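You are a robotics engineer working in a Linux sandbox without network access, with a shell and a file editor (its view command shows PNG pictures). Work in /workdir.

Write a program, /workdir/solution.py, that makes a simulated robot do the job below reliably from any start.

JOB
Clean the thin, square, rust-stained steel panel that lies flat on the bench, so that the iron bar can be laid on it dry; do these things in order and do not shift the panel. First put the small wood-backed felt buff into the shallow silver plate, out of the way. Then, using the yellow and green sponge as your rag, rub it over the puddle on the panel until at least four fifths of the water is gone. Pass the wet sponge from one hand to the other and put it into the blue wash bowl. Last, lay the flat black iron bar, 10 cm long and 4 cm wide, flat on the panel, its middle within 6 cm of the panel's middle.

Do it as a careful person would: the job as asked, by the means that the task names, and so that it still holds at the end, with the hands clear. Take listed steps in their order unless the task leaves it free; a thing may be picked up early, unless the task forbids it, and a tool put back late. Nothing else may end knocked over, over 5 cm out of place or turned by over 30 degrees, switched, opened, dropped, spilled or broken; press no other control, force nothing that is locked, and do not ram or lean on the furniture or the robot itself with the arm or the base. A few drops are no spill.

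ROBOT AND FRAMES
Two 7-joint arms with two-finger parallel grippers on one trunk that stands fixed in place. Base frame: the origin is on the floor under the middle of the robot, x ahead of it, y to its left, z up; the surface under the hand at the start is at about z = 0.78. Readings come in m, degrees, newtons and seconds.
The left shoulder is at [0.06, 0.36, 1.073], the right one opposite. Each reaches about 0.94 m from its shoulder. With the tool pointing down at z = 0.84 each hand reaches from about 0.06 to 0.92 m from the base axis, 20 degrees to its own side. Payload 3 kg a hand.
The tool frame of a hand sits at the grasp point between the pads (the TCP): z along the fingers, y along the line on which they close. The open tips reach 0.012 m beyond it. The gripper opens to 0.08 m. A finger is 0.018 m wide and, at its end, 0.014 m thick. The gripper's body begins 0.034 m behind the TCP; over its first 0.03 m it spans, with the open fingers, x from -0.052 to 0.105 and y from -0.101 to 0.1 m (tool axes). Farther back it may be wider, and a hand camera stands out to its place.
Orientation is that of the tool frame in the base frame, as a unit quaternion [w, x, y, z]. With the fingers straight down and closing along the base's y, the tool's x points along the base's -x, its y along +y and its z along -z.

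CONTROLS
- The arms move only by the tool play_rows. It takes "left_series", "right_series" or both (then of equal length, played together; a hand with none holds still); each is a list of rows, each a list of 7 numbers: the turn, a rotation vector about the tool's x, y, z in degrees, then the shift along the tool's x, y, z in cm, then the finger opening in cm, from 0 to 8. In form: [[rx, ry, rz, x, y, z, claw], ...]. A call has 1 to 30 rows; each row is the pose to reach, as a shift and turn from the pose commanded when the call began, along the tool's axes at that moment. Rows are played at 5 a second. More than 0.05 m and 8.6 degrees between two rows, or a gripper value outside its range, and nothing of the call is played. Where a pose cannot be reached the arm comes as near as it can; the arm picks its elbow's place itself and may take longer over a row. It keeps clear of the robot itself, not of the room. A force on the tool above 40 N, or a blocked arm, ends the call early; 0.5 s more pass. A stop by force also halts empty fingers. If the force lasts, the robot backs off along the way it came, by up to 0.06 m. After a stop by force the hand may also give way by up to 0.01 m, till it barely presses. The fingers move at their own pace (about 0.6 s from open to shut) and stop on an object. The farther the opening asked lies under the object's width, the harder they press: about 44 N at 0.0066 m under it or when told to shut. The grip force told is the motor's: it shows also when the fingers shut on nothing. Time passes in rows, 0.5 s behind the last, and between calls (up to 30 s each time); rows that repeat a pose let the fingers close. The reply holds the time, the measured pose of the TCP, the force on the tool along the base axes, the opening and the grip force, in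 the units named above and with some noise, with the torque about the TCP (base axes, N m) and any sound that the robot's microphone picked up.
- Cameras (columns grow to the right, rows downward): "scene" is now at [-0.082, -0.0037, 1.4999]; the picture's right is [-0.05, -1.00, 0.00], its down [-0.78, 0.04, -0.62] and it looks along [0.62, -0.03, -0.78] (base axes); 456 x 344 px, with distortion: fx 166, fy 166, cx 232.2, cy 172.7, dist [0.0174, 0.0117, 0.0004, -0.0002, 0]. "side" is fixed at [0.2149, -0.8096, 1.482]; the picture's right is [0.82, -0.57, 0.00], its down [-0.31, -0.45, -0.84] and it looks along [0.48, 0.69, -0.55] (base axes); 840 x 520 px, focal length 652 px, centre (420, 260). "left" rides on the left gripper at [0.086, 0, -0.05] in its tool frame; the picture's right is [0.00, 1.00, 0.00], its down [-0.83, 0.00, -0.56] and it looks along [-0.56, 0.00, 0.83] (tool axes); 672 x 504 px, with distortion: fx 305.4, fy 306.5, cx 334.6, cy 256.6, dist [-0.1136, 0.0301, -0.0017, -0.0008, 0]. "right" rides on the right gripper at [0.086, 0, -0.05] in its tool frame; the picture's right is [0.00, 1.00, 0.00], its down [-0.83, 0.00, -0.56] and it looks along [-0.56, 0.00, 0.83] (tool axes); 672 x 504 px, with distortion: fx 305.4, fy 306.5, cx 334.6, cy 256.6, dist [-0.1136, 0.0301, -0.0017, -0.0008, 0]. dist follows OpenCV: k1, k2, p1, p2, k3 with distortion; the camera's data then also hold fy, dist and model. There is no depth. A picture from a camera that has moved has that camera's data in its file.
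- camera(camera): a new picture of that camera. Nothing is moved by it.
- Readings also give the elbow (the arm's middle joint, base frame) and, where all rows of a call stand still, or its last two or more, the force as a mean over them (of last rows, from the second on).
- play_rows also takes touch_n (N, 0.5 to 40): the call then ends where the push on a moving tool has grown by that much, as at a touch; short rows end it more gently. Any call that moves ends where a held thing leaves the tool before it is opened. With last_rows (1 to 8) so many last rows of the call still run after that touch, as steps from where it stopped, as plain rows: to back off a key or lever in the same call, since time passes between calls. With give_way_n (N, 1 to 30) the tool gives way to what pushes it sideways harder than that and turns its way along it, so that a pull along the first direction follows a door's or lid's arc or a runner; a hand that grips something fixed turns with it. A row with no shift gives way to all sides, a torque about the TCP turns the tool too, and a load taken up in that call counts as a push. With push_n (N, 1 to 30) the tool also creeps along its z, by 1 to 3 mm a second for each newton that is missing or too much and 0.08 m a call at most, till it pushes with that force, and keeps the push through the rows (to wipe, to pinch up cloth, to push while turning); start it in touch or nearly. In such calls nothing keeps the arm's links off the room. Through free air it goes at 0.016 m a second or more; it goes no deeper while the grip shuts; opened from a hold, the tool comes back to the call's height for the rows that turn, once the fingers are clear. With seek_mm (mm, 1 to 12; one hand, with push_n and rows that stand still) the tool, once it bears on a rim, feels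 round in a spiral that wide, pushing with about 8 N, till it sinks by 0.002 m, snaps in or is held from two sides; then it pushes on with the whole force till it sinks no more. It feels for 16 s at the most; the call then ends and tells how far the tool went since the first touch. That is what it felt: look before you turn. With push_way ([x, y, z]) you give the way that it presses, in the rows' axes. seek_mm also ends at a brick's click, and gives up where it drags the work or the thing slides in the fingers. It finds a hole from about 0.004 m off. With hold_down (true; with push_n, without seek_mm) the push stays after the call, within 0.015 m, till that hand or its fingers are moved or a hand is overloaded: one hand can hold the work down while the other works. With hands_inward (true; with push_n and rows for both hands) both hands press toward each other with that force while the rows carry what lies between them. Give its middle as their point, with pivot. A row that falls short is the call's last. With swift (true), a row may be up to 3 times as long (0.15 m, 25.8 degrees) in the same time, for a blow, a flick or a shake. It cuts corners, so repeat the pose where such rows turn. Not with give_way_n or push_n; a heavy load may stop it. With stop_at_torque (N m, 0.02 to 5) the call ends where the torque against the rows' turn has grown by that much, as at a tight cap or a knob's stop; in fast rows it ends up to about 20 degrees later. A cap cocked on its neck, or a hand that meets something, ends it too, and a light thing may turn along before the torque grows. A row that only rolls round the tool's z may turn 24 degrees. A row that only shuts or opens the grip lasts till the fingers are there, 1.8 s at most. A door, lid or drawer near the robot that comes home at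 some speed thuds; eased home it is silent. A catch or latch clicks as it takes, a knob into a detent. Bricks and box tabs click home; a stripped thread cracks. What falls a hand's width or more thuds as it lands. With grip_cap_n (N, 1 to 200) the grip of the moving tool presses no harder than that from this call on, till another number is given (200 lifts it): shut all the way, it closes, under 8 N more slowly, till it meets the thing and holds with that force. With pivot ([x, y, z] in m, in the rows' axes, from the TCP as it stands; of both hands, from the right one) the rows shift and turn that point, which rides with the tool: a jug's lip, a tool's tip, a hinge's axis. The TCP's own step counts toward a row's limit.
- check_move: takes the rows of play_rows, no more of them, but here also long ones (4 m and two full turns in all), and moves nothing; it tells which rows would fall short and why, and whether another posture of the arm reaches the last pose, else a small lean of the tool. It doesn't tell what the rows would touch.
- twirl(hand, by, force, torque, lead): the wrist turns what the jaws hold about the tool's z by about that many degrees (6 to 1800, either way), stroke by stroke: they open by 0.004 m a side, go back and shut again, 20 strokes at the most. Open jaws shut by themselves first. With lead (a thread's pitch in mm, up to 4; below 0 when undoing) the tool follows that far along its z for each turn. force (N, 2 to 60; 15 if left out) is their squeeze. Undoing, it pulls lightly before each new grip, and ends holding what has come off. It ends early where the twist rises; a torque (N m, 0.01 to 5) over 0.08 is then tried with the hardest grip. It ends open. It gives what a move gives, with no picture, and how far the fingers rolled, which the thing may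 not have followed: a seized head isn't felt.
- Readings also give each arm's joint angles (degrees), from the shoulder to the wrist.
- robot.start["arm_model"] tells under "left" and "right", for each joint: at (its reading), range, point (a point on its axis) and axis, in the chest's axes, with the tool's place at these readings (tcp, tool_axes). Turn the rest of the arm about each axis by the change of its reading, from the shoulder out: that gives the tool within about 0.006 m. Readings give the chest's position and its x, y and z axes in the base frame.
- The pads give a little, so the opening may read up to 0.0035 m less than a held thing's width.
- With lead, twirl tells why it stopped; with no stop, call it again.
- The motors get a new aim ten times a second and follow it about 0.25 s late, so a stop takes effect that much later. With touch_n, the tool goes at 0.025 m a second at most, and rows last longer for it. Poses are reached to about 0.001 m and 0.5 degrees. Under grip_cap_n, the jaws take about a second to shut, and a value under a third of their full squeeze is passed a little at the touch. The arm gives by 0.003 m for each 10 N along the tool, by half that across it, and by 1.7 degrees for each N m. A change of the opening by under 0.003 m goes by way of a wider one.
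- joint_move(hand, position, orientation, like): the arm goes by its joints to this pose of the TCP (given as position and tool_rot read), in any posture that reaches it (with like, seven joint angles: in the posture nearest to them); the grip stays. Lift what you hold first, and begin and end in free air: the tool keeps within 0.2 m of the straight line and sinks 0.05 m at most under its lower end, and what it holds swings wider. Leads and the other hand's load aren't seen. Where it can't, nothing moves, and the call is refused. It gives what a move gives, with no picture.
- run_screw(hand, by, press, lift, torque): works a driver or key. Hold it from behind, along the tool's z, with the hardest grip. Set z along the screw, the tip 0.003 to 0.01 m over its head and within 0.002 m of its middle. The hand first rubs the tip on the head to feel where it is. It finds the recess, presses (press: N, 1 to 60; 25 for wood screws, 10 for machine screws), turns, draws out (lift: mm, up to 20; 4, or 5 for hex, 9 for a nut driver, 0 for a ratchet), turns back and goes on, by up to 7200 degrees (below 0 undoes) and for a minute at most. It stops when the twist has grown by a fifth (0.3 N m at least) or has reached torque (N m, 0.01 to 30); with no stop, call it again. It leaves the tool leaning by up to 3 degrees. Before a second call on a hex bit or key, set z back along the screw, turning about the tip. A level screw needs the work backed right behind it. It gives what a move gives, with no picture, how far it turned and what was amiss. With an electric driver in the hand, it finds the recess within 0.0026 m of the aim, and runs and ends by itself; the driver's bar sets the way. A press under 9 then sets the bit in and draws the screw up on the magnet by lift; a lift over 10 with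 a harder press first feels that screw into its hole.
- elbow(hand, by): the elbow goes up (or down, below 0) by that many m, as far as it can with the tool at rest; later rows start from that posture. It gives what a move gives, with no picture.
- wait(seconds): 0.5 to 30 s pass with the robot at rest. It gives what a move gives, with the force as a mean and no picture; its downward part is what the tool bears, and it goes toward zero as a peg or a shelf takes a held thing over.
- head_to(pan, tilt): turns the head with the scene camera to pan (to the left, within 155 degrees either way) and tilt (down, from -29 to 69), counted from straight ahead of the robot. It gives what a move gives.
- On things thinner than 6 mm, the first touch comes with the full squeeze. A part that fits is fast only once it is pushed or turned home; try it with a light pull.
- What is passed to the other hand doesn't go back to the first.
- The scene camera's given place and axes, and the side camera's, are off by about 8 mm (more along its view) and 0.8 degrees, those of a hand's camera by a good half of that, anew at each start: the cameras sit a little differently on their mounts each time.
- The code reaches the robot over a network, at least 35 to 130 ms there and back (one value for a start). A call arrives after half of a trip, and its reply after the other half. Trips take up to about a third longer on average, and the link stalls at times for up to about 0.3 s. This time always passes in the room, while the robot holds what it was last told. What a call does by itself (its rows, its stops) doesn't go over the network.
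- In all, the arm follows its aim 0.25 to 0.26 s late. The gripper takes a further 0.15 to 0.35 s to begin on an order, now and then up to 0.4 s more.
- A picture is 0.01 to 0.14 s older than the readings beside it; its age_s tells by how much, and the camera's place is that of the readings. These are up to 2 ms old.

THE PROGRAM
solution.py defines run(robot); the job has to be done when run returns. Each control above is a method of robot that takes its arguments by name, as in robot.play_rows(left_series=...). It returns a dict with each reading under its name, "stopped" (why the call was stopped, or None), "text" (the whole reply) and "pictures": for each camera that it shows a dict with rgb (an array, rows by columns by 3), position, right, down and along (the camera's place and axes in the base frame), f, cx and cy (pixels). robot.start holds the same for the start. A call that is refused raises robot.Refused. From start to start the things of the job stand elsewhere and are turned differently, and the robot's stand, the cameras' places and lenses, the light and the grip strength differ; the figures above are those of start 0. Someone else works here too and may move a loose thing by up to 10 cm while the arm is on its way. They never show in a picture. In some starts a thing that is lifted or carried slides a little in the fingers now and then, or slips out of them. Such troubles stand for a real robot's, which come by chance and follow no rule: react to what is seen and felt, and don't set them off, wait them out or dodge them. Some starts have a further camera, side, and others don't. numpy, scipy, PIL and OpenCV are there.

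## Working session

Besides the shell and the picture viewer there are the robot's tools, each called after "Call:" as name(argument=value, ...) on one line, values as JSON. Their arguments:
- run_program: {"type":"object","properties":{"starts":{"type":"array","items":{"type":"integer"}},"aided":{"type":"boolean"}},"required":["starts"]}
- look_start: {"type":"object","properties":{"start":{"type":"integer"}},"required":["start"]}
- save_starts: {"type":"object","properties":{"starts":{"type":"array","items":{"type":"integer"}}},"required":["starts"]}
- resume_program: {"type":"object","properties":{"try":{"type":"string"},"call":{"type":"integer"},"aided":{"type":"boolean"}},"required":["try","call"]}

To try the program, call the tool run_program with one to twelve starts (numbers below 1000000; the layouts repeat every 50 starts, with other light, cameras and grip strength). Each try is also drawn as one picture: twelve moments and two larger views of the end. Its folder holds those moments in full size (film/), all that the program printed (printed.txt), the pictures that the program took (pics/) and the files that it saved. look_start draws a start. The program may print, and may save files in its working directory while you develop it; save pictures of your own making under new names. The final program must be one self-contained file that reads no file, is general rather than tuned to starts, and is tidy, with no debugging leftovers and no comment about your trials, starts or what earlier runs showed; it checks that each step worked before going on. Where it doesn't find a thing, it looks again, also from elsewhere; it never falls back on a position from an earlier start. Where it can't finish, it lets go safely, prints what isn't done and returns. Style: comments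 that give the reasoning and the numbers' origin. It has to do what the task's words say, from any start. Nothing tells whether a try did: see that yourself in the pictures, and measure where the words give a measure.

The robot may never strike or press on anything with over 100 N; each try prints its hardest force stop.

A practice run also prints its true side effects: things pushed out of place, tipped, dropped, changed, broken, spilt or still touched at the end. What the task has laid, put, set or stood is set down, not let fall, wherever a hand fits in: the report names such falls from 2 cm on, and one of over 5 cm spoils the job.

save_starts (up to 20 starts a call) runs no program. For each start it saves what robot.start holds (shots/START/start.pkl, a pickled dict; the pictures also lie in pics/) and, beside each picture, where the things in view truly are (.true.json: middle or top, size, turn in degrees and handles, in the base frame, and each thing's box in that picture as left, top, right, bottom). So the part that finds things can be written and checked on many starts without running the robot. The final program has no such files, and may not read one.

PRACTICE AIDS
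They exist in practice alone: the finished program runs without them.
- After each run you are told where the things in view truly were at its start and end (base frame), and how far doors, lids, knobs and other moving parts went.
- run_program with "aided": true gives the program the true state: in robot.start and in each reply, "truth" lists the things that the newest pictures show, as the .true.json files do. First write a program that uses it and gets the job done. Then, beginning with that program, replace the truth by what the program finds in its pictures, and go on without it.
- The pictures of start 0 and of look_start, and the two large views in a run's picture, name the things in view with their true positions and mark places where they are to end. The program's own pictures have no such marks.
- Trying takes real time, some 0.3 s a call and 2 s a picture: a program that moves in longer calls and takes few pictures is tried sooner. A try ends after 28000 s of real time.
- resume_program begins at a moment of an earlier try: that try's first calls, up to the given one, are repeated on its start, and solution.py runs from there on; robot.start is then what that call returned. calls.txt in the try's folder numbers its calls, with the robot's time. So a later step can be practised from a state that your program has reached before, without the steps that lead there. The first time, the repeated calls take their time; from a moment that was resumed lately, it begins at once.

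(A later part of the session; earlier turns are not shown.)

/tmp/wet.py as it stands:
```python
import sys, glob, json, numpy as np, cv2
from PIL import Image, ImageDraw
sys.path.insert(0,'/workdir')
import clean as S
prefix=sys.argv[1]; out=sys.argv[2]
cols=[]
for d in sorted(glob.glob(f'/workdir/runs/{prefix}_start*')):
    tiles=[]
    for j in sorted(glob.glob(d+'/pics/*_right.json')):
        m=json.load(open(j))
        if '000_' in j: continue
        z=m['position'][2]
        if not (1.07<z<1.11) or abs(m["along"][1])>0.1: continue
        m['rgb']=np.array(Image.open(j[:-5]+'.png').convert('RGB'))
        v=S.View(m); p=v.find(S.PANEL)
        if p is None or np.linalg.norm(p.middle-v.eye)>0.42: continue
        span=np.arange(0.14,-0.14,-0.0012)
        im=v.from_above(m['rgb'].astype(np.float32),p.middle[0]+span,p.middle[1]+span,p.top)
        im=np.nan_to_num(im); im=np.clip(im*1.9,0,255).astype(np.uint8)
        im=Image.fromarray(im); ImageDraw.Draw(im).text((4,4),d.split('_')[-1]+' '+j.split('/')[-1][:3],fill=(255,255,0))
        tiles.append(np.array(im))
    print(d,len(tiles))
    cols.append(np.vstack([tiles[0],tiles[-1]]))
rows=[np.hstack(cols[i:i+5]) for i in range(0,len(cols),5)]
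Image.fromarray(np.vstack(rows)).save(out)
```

View /workdir/pics/wet014b.png

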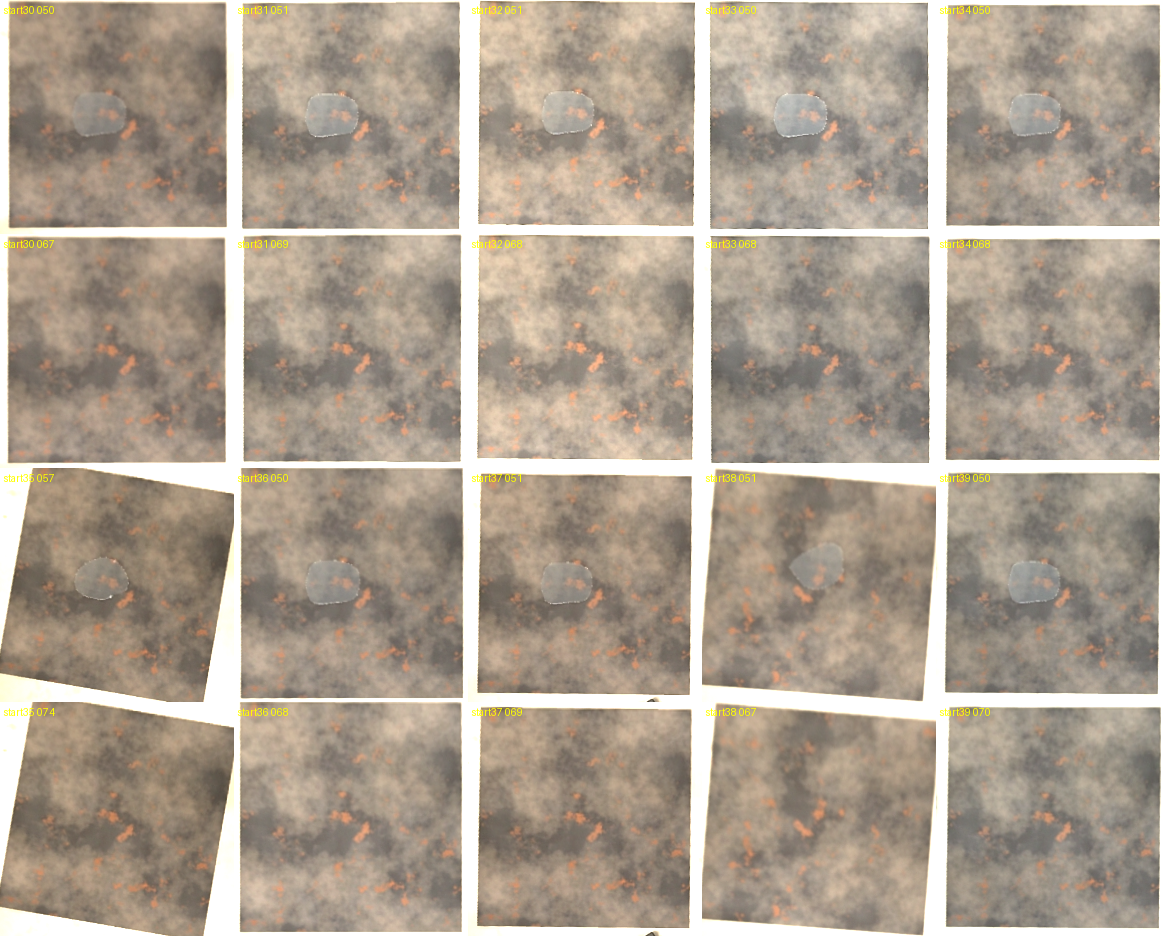

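Call:
run_program(starts=[40,41,42,43,44,45,46,47,48,49], aided=false)

```text
start 40: the program ran to its end; ended at 212 s after 106 calls; force stops 0; side effects: none; picture: runs/015_start40/film.png
truly, at the start (base frame, m): felt buff middle [0.75, -0.07, 0.798], turned -90.0 degrees; silver offering plate middle [0.799, 0.265, 0.788], turned 115.0 degrees; sponge middle [0.49, 0.234, 0.796]; wash bowl middle [0.635, -0.443, 0.825], turned 104.0 degrees; flat iron bar middle [0.471, -0.028, 0.787], turned -155.0 degrees; steel heat plate middle [0.67, 0.0, 0.781], turned -90.0 degrees
truly, at the end (base frame, m): felt buff middle [0.793, 0.266, 0.802], turned -91.0 degrees; silver offering plate middle [0.799, 0.265, 0.788], turned 115.0 degrees; sponge middle [0.635, -0.446, 0.811]; wash bowl middle [0.635, -0.443, 0.825], turned 104.0 degrees; flat iron bar middle [0.675, -0.001, 0.788], turned 150.0 degrees; steel heat plate middle [0.67, 0.0, 0.781], turned -90.0 degrees
truly, parts that move: middle left upper drawer slides from 0 (shut) to 340 (open) mm: 0 at the start, 0 to 0 on the way, 0 at the end; middle left lower drawer slides from 0 (shut) to 340 (open) mm: 0 at the start, 0 to 0 on the way, 0 at the end; scale tare button slides from 0 (shut) to 2 (open) mm: -0 at the start, -0 to -0 on the way, -0 at the end; far left upper drawer slides from 0 (shut) to 340 (open) mm: 0 at the start, 0 to 0 on the way, 0 at the end; far left lower drawer slides from 0 (shut) to 340 (open) mm: 0 at the start, 0 to 0 on the way, 0 at the end; middle right upper drawer slides from 0 (shut) to 340 (open) mm: 0 at the start, 0 to 0 on the way, 0 at the end
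done: put the buff into the plate
water on the panel: 22.9 of 22.9 cm2
water on the panel: 0.0 of 22.9 cm2
done: wipe up the puddle
done: pass the sponge to the other hand
done: put the sponge into the bowl
done: lay the bar on the panel
done: see that buff and sponge are still in place

start 41: the program ran to its end; ended at 254 s after 122 calls; force stops 0; side effects: none; picture: runs/015_start41/film.png
truly, at the start (base frame, m): felt buff middle [0.75, -0.02, 0.798], turned -90.0 degrees; silver offering plate middle [0.877, 0.3, 0.788], turned -70.0 degrees; sponge middle [0.505, 0.418, 0.796]; wash bowl middle [0.584, -0.378, 0.825], turned -110.0 degrees; flat iron bar middle [0.433, -0.157, 0.787], turned 122.0 degrees; steel heat plate middle [0.67, 0.05, 0.781], turned -90.0 degrees; silver crown middle [1.001, -0.345, 0.875], turned -87.0 degrees
truly, at the end (base frame, m): felt buff middle [0.875, 0.296, 0.802], turned -1.0 degrees; silver offering plate middle [0.877, 0.3, 0.788], turned -70.0 degrees; sponge middle [0.576, -0.38, 0.811]; wash bowl middle [0.584, -0.378, 0.825], turned -110.0 degrees; flat iron bar middle [0.667, 0.041, 0.788], turned 120.0 degrees; steel heat plate middle [0.67, 0.05, 0.781], turned -90.0 degrees
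truly, parts that move: middle left upper drawer slides from 0 (shut) to 340 (open) mm: 0 at the start, 0 to 0 on the way, 0 at the end; middle left lower drawer slides from 0 (shut) to 340 (open) mm: 0 at the start, 0 to 0 on the way, 0 at the end; scale tare button slides from 0 (shut) to 2 (open) mm: -0 at the start, -0 to -0 on the way, -0 at the end; far left upper drawer slides from 0 (shut) to 340 (open) mm: 0 at the start, 0 to 0 on the way, 0 at the end; far left lower drawer slides from 0 (shut) to 340 (open) mm: 0 at the start, 0 to 0 on the way, 0 at the end; middle right upper drawer slides from 0 (shut) to 340 (open) mm: 0 at the start, 0 to 0 on the way, 0 at the end
done: put the buff into the plate
water on the panel: 26.9 of 26.9 cm2
water on the panel: 0.0 of 26.9 cm2
done: wipe up the puddle
done: pass the sponge to the other hand
done: put the sponge into the bowl
trouble: the bar is not in the right hand
done: lay the bar on the panel
done: see that buff and sponge are still in place

start 42: the program ran to its end; ended at 245 s after 122 calls; force stops 0; side effects: none; picture: runs/015_start42/film.png
truly, at the start (base frame, m): felt buff middle [0.7, -0.02, 0.798], turned -90.0 degrees; silver offering plate middle [0.669, 0.435, 0.788], turned -93.0 degrees; sponge middle [0.473, 0.411, 0.796]; wash bowl middle [0.677, -0.258, 0.825], turned 54.0 degrees; flat iron bar middle [0.447, -0.216, 0.787], turned -170.0 degrees; steel heat plate middle [0.62, 0.05, 0.781], turned -90.0 degrees; finished hollow crown middle [0.93, 0.46, 0.841], turned -90.0 degrees; scale tare button middle [0.644, 0.635, 0.799], slid to -0.0 (shut 0.0, open 0.002)
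truly, at the end (base frame, m): felt buff middle [0.666, 0.433, 0.802], turned -30.0 degrees; silver offering plate middle [0.669, 0.435, 0.788], turned -93.0 degrees; sponge middle [0.682, -0.261, 0.811]; wash bowl middle [0.677, -0.258, 0.825], turned 54.0 degrees; flat iron bar middle [0.624, 0.051, 0.788], turned 165.0 degrees; steel heat plate middle [0.62, 0.05, 0.781], turned -90.0 degrees
truly, parts that move: scale tare button slides from 0 (shut) to 2 (open) mm: -0 at the start, -0 to -0 on the way, -0 at the end; middle left upper drawer slides from 0 (shut) to 340 (open) mm: 0 at the start, 0 to 0 on the way, 0 at the end; middle left lower drawer slides from 0 (shut) to 340 (open) mm: 0 at the start, 0 to 0 on the way, 0 at the end; far left upper drawer slides from 0 (shut) to 340 (open) mm: 0 at the start, 0 to 0 on the way, 0 at the end; far left lower drawer slides from 0 (shut) to 340 (open) mm: 0 at the start, 0 to 0 on the way, 0 at the end
trouble: the buff is not in the left hand
done: put the buff into the plate
water on the panel: 21.0 of 21.0 cm2
water on the panel: 0.0 of 21.0 cm2
done: wipe up the puddle
done: pass the sponge to the other hand
done: put the sponge into the bowl
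done: lay the bar on the panel
done: see that buff and sponge are still in place

start 43: the program ran to its end; ended at 205 s after 97 calls; force stops 0; side effects: none; picture: runs/015_start43/film.png
truly, at the start (base frame, m): felt buff middle [0.65, -0.07, 0.798], turned -90.0 degrees; silver offering plate middle [0.587, 0.268, 0.788], turned 19.0 degrees; sponge middle [0.37, 0.444, 0.796]; wash bowl middle [0.62, -0.372, 0.825], turned -83.0 degrees; flat iron bar middle [0.425, -0.247, 0.787], turned -100.0 degrees; steel heat plate middle [0.57, 0.0, 0.781], turned -90.0 degrees
truly, at the end (base frame, m): felt buff middle [0.582, 0.268, 0.802], turned -45.0 degrees; silver offering plate middle [0.587, 0.268, 0.788], turned 19.0 degrees; sponge middle [0.615, -0.374, 0.811]; wash bowl middle [0.62, -0.372, 0.825], turned -83.0 degrees; flat iron bar middle [0.563, -0.009, 0.788], turned -75.0 degrees; steel heat plate middle [0.57, 0.0, 0.781], turned -90.0 degrees
truly, parts that move: middle left upper drawer slides from 0 (shut) to 340 (open) mm: 0 at the start, 0 to 0 on the way, 0 at the end; middle left lower drawer slides from 0 (shut) to 340 (open) mm: 0 at the start, 0 to 0 on the way, 0 at the end; far left upper drawer slides from 0 (shut) to 340 (open) mm: 0 at the start, 0 to 0 on the way, 0 at the end; far left lower drawer slides from 0 (shut) to 340 (open) mm: 0 at the start, 0 to 0 on the way, 0 at the end; scale tare button slides from 0 (shut) to 2 (open) mm: -0 at the start, -0 to -0 on the way, -0 at the end
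done: put the buff into the plate
water on the panel: 21.0 of 21.0 cm2
water on the panel: 0.0 of 21.0 cm2
done: wipe up the puddle
done: pass the sponge to the other hand
done: put the sponge into the bowl
done: lay the bar on the panel
done: see that buff and sponge are still in place

start 44: the program ran to its end; ended at 192 s after 96 calls; force stops 0; side effects: none; picture: runs/015_start44/film.png
truly, at the start (base frame, m): felt buff middle [0.7, -0.12, 0.798], turned -90.0 degrees; silver offering plate middle [0.466, 0.206, 0.788], turned 118.0 degrees; sponge middle [0.463, 0.383, 0.796]; wash bowl middle [0.584, -0.485, 0.825], turned 11.0 degrees; flat iron bar middle [0.71, -0.296, 0.787], turned 57.0 degrees; steel heat plate middle [0.62, -0.05, 0.781], turned -90.0 degrees
truly, at the end (base frame, m): felt buff middle [0.463, 0.207, 0.802], turned -45.0 degrees; silver offering plate middle [0.466, 0.206, 0.788], turned 118.0 degrees; sponge middle [0.58, -0.49, 0.811]; wash bowl middle [0.584, -0.485, 0.825], turned 11.0 degrees; flat iron bar middle [0.617, -0.052, 0.788], turned 105.0 degrees; steel heat plate middle [0.62, -0.05, 0.781], turned -90.0 degrees
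truly, parts that move: middle left upper drawer slides from 0 (shut) to 340 (open) mm: 0 at the start, 0 to 0 on the way, 0 at the end; middle left lower drawer slides from 0 (shut) to 340 (open) mm: 0 at the start, 0 to 0 on the way, 0 at the end; far left upper drawer slides from 0 (shut) to 340 (open) mm: 0 at the start, 0 to 0 on the way, 0 at the end; far left lower drawer slides from 0 (shut) to 340 (open) mm: 0 at the start, 0 to 0 on the way, 0 at the end; scale tare button slides from 0 (shut) to 2 (open) mm: -0 at the start, -0 to -0 on the way, -0 at the end; middle right upper drawer slides from 0 (shut) to 340 (open) mm: 0 at the start, 0 to 0 on the way, 0 at the end
done: put the buff into the plate
water on the panel: 23.3 of 23.3 cm2
water on the panel: 0.0 of 23.3 cm2
done: wipe up the puddle
done: pass the sponge to the other hand
done: put the sponge into the bowl
done: lay the bar on the panel
done: see that buff and sponge are still in place

start 45: the program ran to its end; ended at 265 s after 127 calls; force stops 0; side effects: none; picture: runs/015_start45/film.png
truly, at the start (base frame, m): felt buff middle [0.8, -0.07, 0.798], turned -90.0 degrees; silver offering plate middle [0.641, 0.412, 0.788], turned -133.0 degrees; sponge middle [0.566, 0.238, 0.796]; wash bowl middle [0.76, -0.4, 0.825], turned -180.0 degrees; flat iron bar middle [0.496, -0.135, 0.787], turned 104.0 degrees; steel heat plate middle [0.72, 0.0, 0.781], turned -90.0 degrees
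truly, at the end (base frame, m): felt buff middle [0.642, 0.416, 0.802], turned -30.0 degrees; silver offering plate middle [0.641, 0.412, 0.788], turned -133.0 degrees; sponge middle [0.755, -0.396, 0.811]; wash bowl middle [0.76, -0.4, 0.825], turned -180.0 degrees; flat iron bar middle [0.717, 0.006, 0.788], turned 105.0 degrees; steel heat plate middle [0.72, 0.0, 0.781], turned -90.0 degrees
truly, parts that move: middle left upper drawer slides from 0 (shut) to 340 (open) mm: 0 at the start, 0 to 0 on the way, 0 at the end; middle left lower drawer slides from 0 (shut) to 340 (open) mm: 0 at the start, 0 to 0 on the way, 0 at the end; far left upper drawer slides from 0 (shut) to 340 (open) mm: 0 at the start, 0 to 0 on the way, 0 at the end; far left lower drawer slides from 0 (shut) to 340 (open) mm: 0 at the start, 0 to 0 on the way, 0 at the end; scale tare button slides from 0 (shut) to 2 (open) mm: -0 at the start, -0 to -0 on the way, -0 at the end
done: put the buff into the plate
water on the panel: 23.1 of 23.1 cm2
water on the panel: 0.0 of 23.1 cm2
done: wipe up the puddle
done: pass the sponge to the other hand
done: put the sponge into the bowl
done: lay the bar on the panel
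done: see that buff and sponge are still in place

start 46: the program ran to its end; ended at 198 s after 98 calls; force stops 0; side effects: none; picture: runs/015_start46/film.png
truly, at the start (base frame, m): felt buff middle [0.65, -0.12, 0.798], turned -90.0 degrees; silver offering plate middle [0.635, 0.22, 0.788], turned -2.0 degrees; sponge middle [0.385, 0.341, 0.796]; wash bowl middle [0.641, -0.354, 0.825], turned -89.0 degrees; flat iron bar middle [0.369, -0.393, 0.787], turned 51.0 degrees; steel heat plate middle [0.57, -0.05, 0.781], turned -90.0 degrees
truly, at the end (base frame, m): felt buff middle [0.635, 0.224, 0.802], turned -45.0 degrees; silver offering plate middle [0.635, 0.22, 0.788], turned -2.0 degrees; sponge middle [0.631, -0.358, 0.811]; wash bowl middle [0.641, -0.354, 0.825], turned -89.0 degrees; flat iron bar middle [0.569, -0.048, 0.788], turned 105.0 degrees; steel heat plate middle [0.57, -0.05, 0.781], turned -90.0 degrees
truly, parts that move: middle left upper drawer slides from 0 (shut) to 340 (open) mm: 0 at the start, 0 to 0 on the way, 0 at the end; middle left lower drawer slides from 0 (shut) to 340 (open) mm: 0 at the start, 0 to 0 on the way, 0 at the end; far left upper drawer slides from 0 (shut) to 340 (open) mm: 0 at the start, 0 to 0 on the way, 0 at the end; far left lower drawer slides from 0 (shut) to 340 (open) mm: 0 at the start, 0 to 0 on the way, 0 at the end; scale tare button slides from 0 (shut) to 2 (open) mm: -0 at the start, -0 to -0 on the way, -0 at the end; middle right upper drawer slides from 0 (shut) to 340 (open) mm: 0 at the start, 0 to 0 on the way, 0 at the end
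done: put the buff into the plate
water on the panel: 23.6 of 23.6 cm2
water on the panel: 0.0 of 23.6 cm2
done: wipe up the puddle
done: pass the sponge to the other hand
done: put the sponge into the bowl
done: lay the bar on the panel
done: see that buff and sponge are still in place

start 47: the program ran to its end; ended at 233 s after 110 calls; force stops 0; side effects: none; picture: runs/015_start47/film.png
truly, at the start (base frame, m): felt buff middle [0.75, -0.02, 0.798], turned -90.0 degrees; silver offering plate middle [0.747, 0.357, 0.788], turned -150.0 degrees; sponge middle [0.537, 0.445, 0.796]; wash bowl middle [0.593, -0.338, 0.825], turned 131.0 degrees; flat iron bar middle [0.459, -0.097, 0.787], turned -162.0 degrees; steel heat plate middle [0.67, 0.05, 0.781], turned -90.0 degrees
truly, at the end (base frame, m): felt buff middle [0.752, 0.358, 0.802], turned -29.0 degrees; silver offering plate middle [0.747, 0.357, 0.788], turned -150.0 degrees; sponge middle [0.589, -0.34, 0.811]; wash bowl middle [0.593, -0.338, 0.825], turned 131.0 degrees; flat iron bar middle [0.667, 0.052, 0.788], turned 150.0 degrees; steel heat plate middle [0.67, 0.05, 0.781], turned -90.0 degrees
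truly, parts that move: middle left upper drawer slides from 0 (shut) to 340 (open) mm: 0 at the start, 0 to 0 on the way, 0 at the end; middle left lower drawer slides from 0 (shut) to 340 (open) mm: 0 at the start, 0 to 0 on the way, 0 at the end; scale tare button slides from 0 (shut) to 2 (open) mm: -0 at the start, -0 to -0 on the way, -0 at the end; far left upper drawer slides from 0 (shut) to 340 (open) mm: 0 at the start, 0 to 0 on the way, 0 at the end; far left lower drawer slides from 0 (shut) to 340 (open) mm: 0 at the start, 0 to 0 on the way, 0 at the end; middle right upper drawer slides from 0 (shut) to 340 (open) mm: 0 at the start, 0 to 0 on the way, 0 at the end
done: put the buff into the plate
water on the panel: 22.1 of 22.1 cm2
water on the panel: 0.0 of 22.1 cm2
done: wipe up the puddle
done: pass the sponge to the other hand
done: put the sponge into the bowl
done: lay the bar on the panel
done: see that buff and sponge are still in place

start 48: the program ran to its end; ended at 204 s after 98 calls; force stops 0; side effects: none; picture: runs/015_start48/film.png
truly, at the start (base frame, m): felt buff middle [0.65, -0.02, 0.798], turned -90.0 degrees; silver offering plate middle [0.644, 0.396, 0.788], turned 89.0 degrees; sponge middle [0.497, 0.505, 0.796]; wash bowl middle [0.57, -0.396, 0.825], turned -93.0 degrees; flat iron bar middle [0.358, -0.237, 0.787], turned 15.0 degrees; steel heat plate middle [0.57, 0.05, 0.781], turned -90.0 degrees
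truly, at the end (base frame, m): felt buff middle [0.64, 0.397, 0.802], turned -30.0 degrees; silver offering plate middle [0.644, 0.396, 0.788], turned 89.0 degrees; sponge middle [0.57, -0.396, 0.811]; wash bowl middle [0.57, -0.396, 0.825], turned -93.0 degrees; flat iron bar middle [0.561, 0.052, 0.788], turned -15.0 degrees; steel heat plate middle [0.57, 0.05, 0.781], turned -90.0 degrees
truly, parts that move: middle left upper drawer slides from 0 (shut) to 340 (open) mm: 0 at the start, 0 to 0 on the way, 0 at the end; middle left lower drawer slides from 0 (shut) to 340 (open) mm: 0 at the start, 0 to 0 on the way, 0 at the end; scale tare button slides from 0 (shut) to 2 (open) mm: -0 at the start, -0 to -0 on the way, -0 at the end; far left upper drawer slides from 0 (shut) to 340 (open) mm: 0 at the start, 0 to 0 on the way, 0 at the end; far left lower drawer slides from 0 (shut) to 340 (open) mm: 0 at the start, 0 to 0 on the way, 0 at the end
done: put the buff into the plate
water on the panel: 22.5 of 22.5 cm2
water on the panel: 0.0 of 22.5 cm2
done: wipe up the puddle
done: pass the sponge to the other hand
done: put the sponge into the bowl
done: lay the bar on the panel
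done: see that buff and sponge are still in place

start 49: the program ran to its end; ended at 223 s after 105 calls; force stops 0; side effects: none; picture: runs/015_start49/film.png
truly, at the start (base frame, m): felt buff middle [0.75, -0.12, 0.798], turned -90.0 degrees; silver offering plate middle [0.762, 0.356, 0.788], turned 164.0 degrees; sponge middle [0.51, 0.232, 0.796]; wash bowl middle [0.768, -0.418, 0.825], turned -91.0 degrees; flat iron bar middle [0.501, -0.303, 0.787], turned -154.0 degrees; steel heat plate middle [0.67, -0.05, 0.781], turned -90.0 degrees
truly, at the end (base frame, m): felt buff middle [0.758, 0.356, 0.802], turned -30.0 degrees; silver offering plate middle [0.762, 0.356, 0.788], turned 164.0 degrees; sponge middle [0.77, -0.415, 0.811]; wash bowl middle [0.768, -0.418, 0.825], turned -91.0 degrees; flat iron bar middle [0.674, -0.045, 0.788], turned -75.0 degrees; steel heat plate middle [0.67, -0.05, 0.781], turned -90.0 degrees
truly, parts that move: middle left upper drawer slides from 0 (shut) to 340 (open) mm: 0 at the start, 0 to 0 on the way, 0 at the end; middle left lower drawer slides from 0 (shut) to 340 (open) mm: 0 at the start, 0 to 0 on the way, 0 at the end; scale tare button slides from 0 (shut) to 2 (open) mm: -0 at the start, -0 to -0 on the way, -0 at the end; far left upper drawer slides from 0 (shut) to 340 (open) mm: 0 at the start, 0 to 0 on the way, 0 at the end; far left lower drawer slides from 0 (shut) to 340 (open) mm: 0 at the start, 0 to 0 on the way, 0 at the end
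done: put the buff into the plate
water on the panel: 22.0 of 22.0 cm2
water on the panel: 0.0 of 22.0 cm2
done: wipe up the puddle
done: pass the sponge to the other hand
done: put the sponge into the bowl
done: lay the bar on the panel
done: see that buff and sponge are still in place
```

```bash
cd /workdir && python3 /tmp/wet.py 015 /workdir/pics/wet015.png; sed -n 78,122p runs/015_start41/calls.txt | tr '\n' ';'; echo; sed -n 1,45p runs/015_start42/calls.txt | tr '\n' ';'; echo; cmp solution.py runs/015_start49/solution.py && cmp solution.py runs/014_start30/solution.py && echo same; grep -nE "open\(|pickle|truth|np\.load|imwrite|\.save\(" solution.py; cp solution.py final_b.py
```

```text
/workdir/runs/015_start40 2
/workdir/runs/015_start41 2
/workdir/runs/015_start42 2
/workdir/runs/015_start43 2
/workdir/runs/015_start44 2
/workdir/runs/015_start45 2
/workdir/runs/015_start46 2
/workdir/runs/015_start47 2
/workdir/runs/015_start48 2
/workdir/runs/015_start49 2
78 166.5 s play_rows;79 171.3 s play_rows;80 172.7 s play_rows;81 174.9 s play_rows;82 175.0 s camera;83 179.9 s play_rows;84 179.9 s camera;85 182.4 s camera;86 187.7 s check_move;87 190.9 s play_rows;88 191.0 s camera;89 193.6 s play_rows;90 193.7 s camera;91 195.9 s play_rows;92 198.1 s play_rows;93 199.7 s play_rows;94 201.3 s play_rows;95 201.5 s check_move;96 201.6 s check_move;97 204.8 s play_rows;98 206.4 s play_rows;99 208.1 s play_rows;100 212.5 s play_rows;101 212.6 s camera;102 215.4 s camera;103 219.7 s check_move;104 223.9 s play_rows;105 224.0 s camera;106 226.8 s play_rows;107 226.9 s camera;108 229.4 s play_rows;109 231.6 s play_rows;110 233.4 s play_rows;111 235.0 s play_rows;112 235.1 s check_move;113 235.2 s check_move;114 237.1 s play_rows;115 238.2 s play_rows;116 241.8 s play_rows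;117 243.2 s play_rows;118 245.2 s play_rows;119 246.6 s play_rows;120 251.2 s play_rows;121 251.3 s camera;122 254.3 s camera;
1 2.8 s play_rows;2 5.4 s play_rows;3 5.4 s camera;4 7.1 s camera;5 10.9 s check_move;6 15.7 s play_rows;7 15.7 s camera;8 17.9 s play_rows;9 18.0 s camera;10 19.9 s check_move;11 21.4 s play_rows;12 22.8 s play_rows;13 22.8 s camera;14 23.6 s check_move;15 25.0 s play_rows;16 25.0 s camera;17 27.1 s play_rows;18 27.2 s camera;19 28.9 s play_rows;20 31.4 s play_rows;21 33.0 s play_rows;22 35.0 s play_rows;23 36.5 s play_rows;24 38.1 s play_rows;25 42.8 s play_rows;26 42.9 s camera;27 45.0 s camera;28 48.3 s check_move;29 53.1 s play_rows;30 53.1 s camera;31 55.2 s play_rows;32 55.3 s camera;33 57.2 s play_rows;34 59.8 s play_rows;35 61.8 s play_rows;36 63.3 s play_rows;37 63.4 s check_move;38 63.5 s check_move;39 68.9 s play_rows;40 69.0 s camera;41 70.4 s play_rows;42 73.3 s play_rows;43 74.7 s play_rows;44 76.7 s play_rows;45 78.0 s play_rows;
same
```

View /workdir/pics/wet015.png

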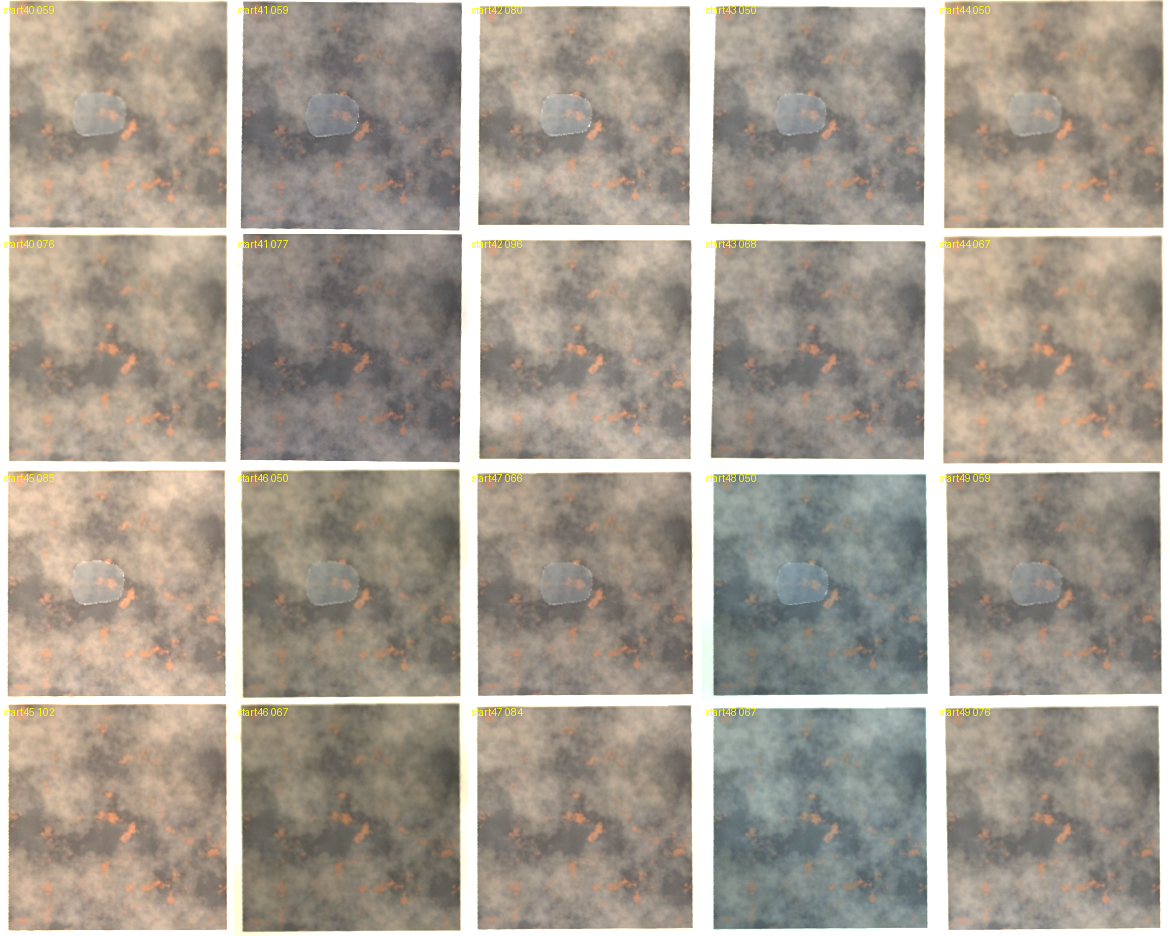

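View /workdir/runs/015_start41/film.png

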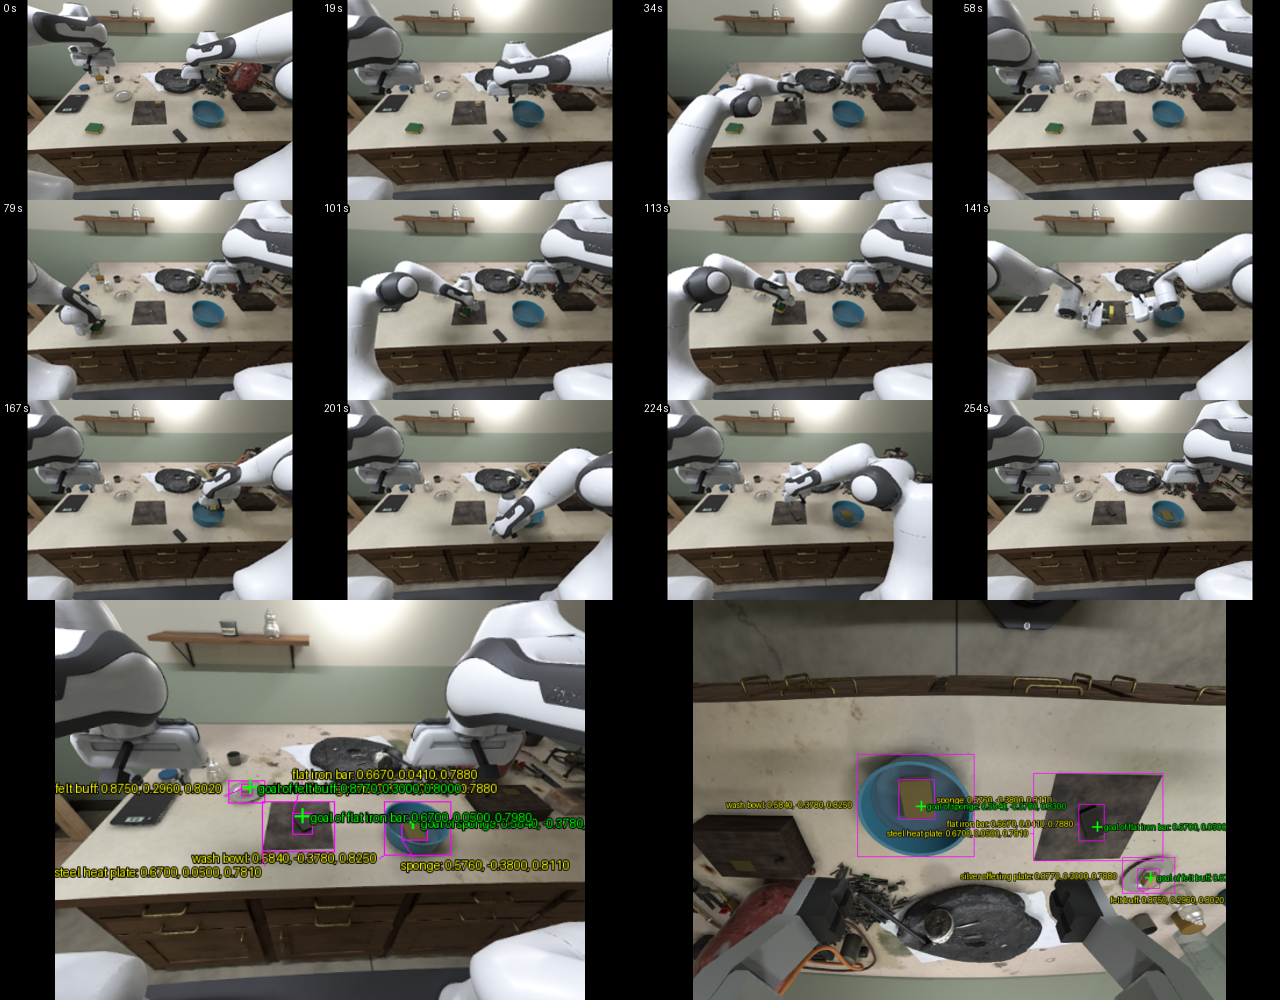

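View /workdir/runs/015_start42/film.png

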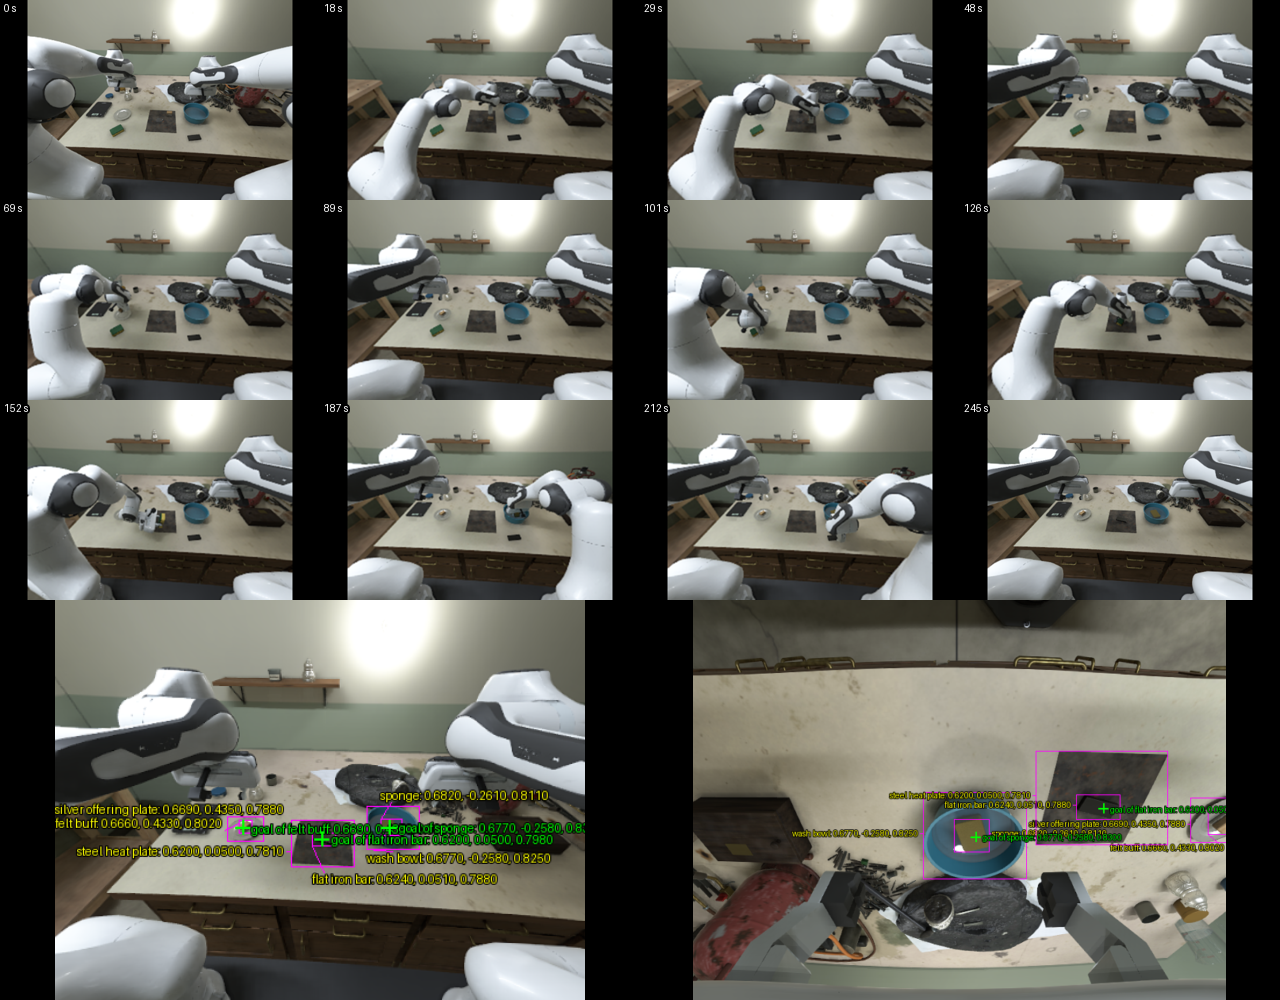

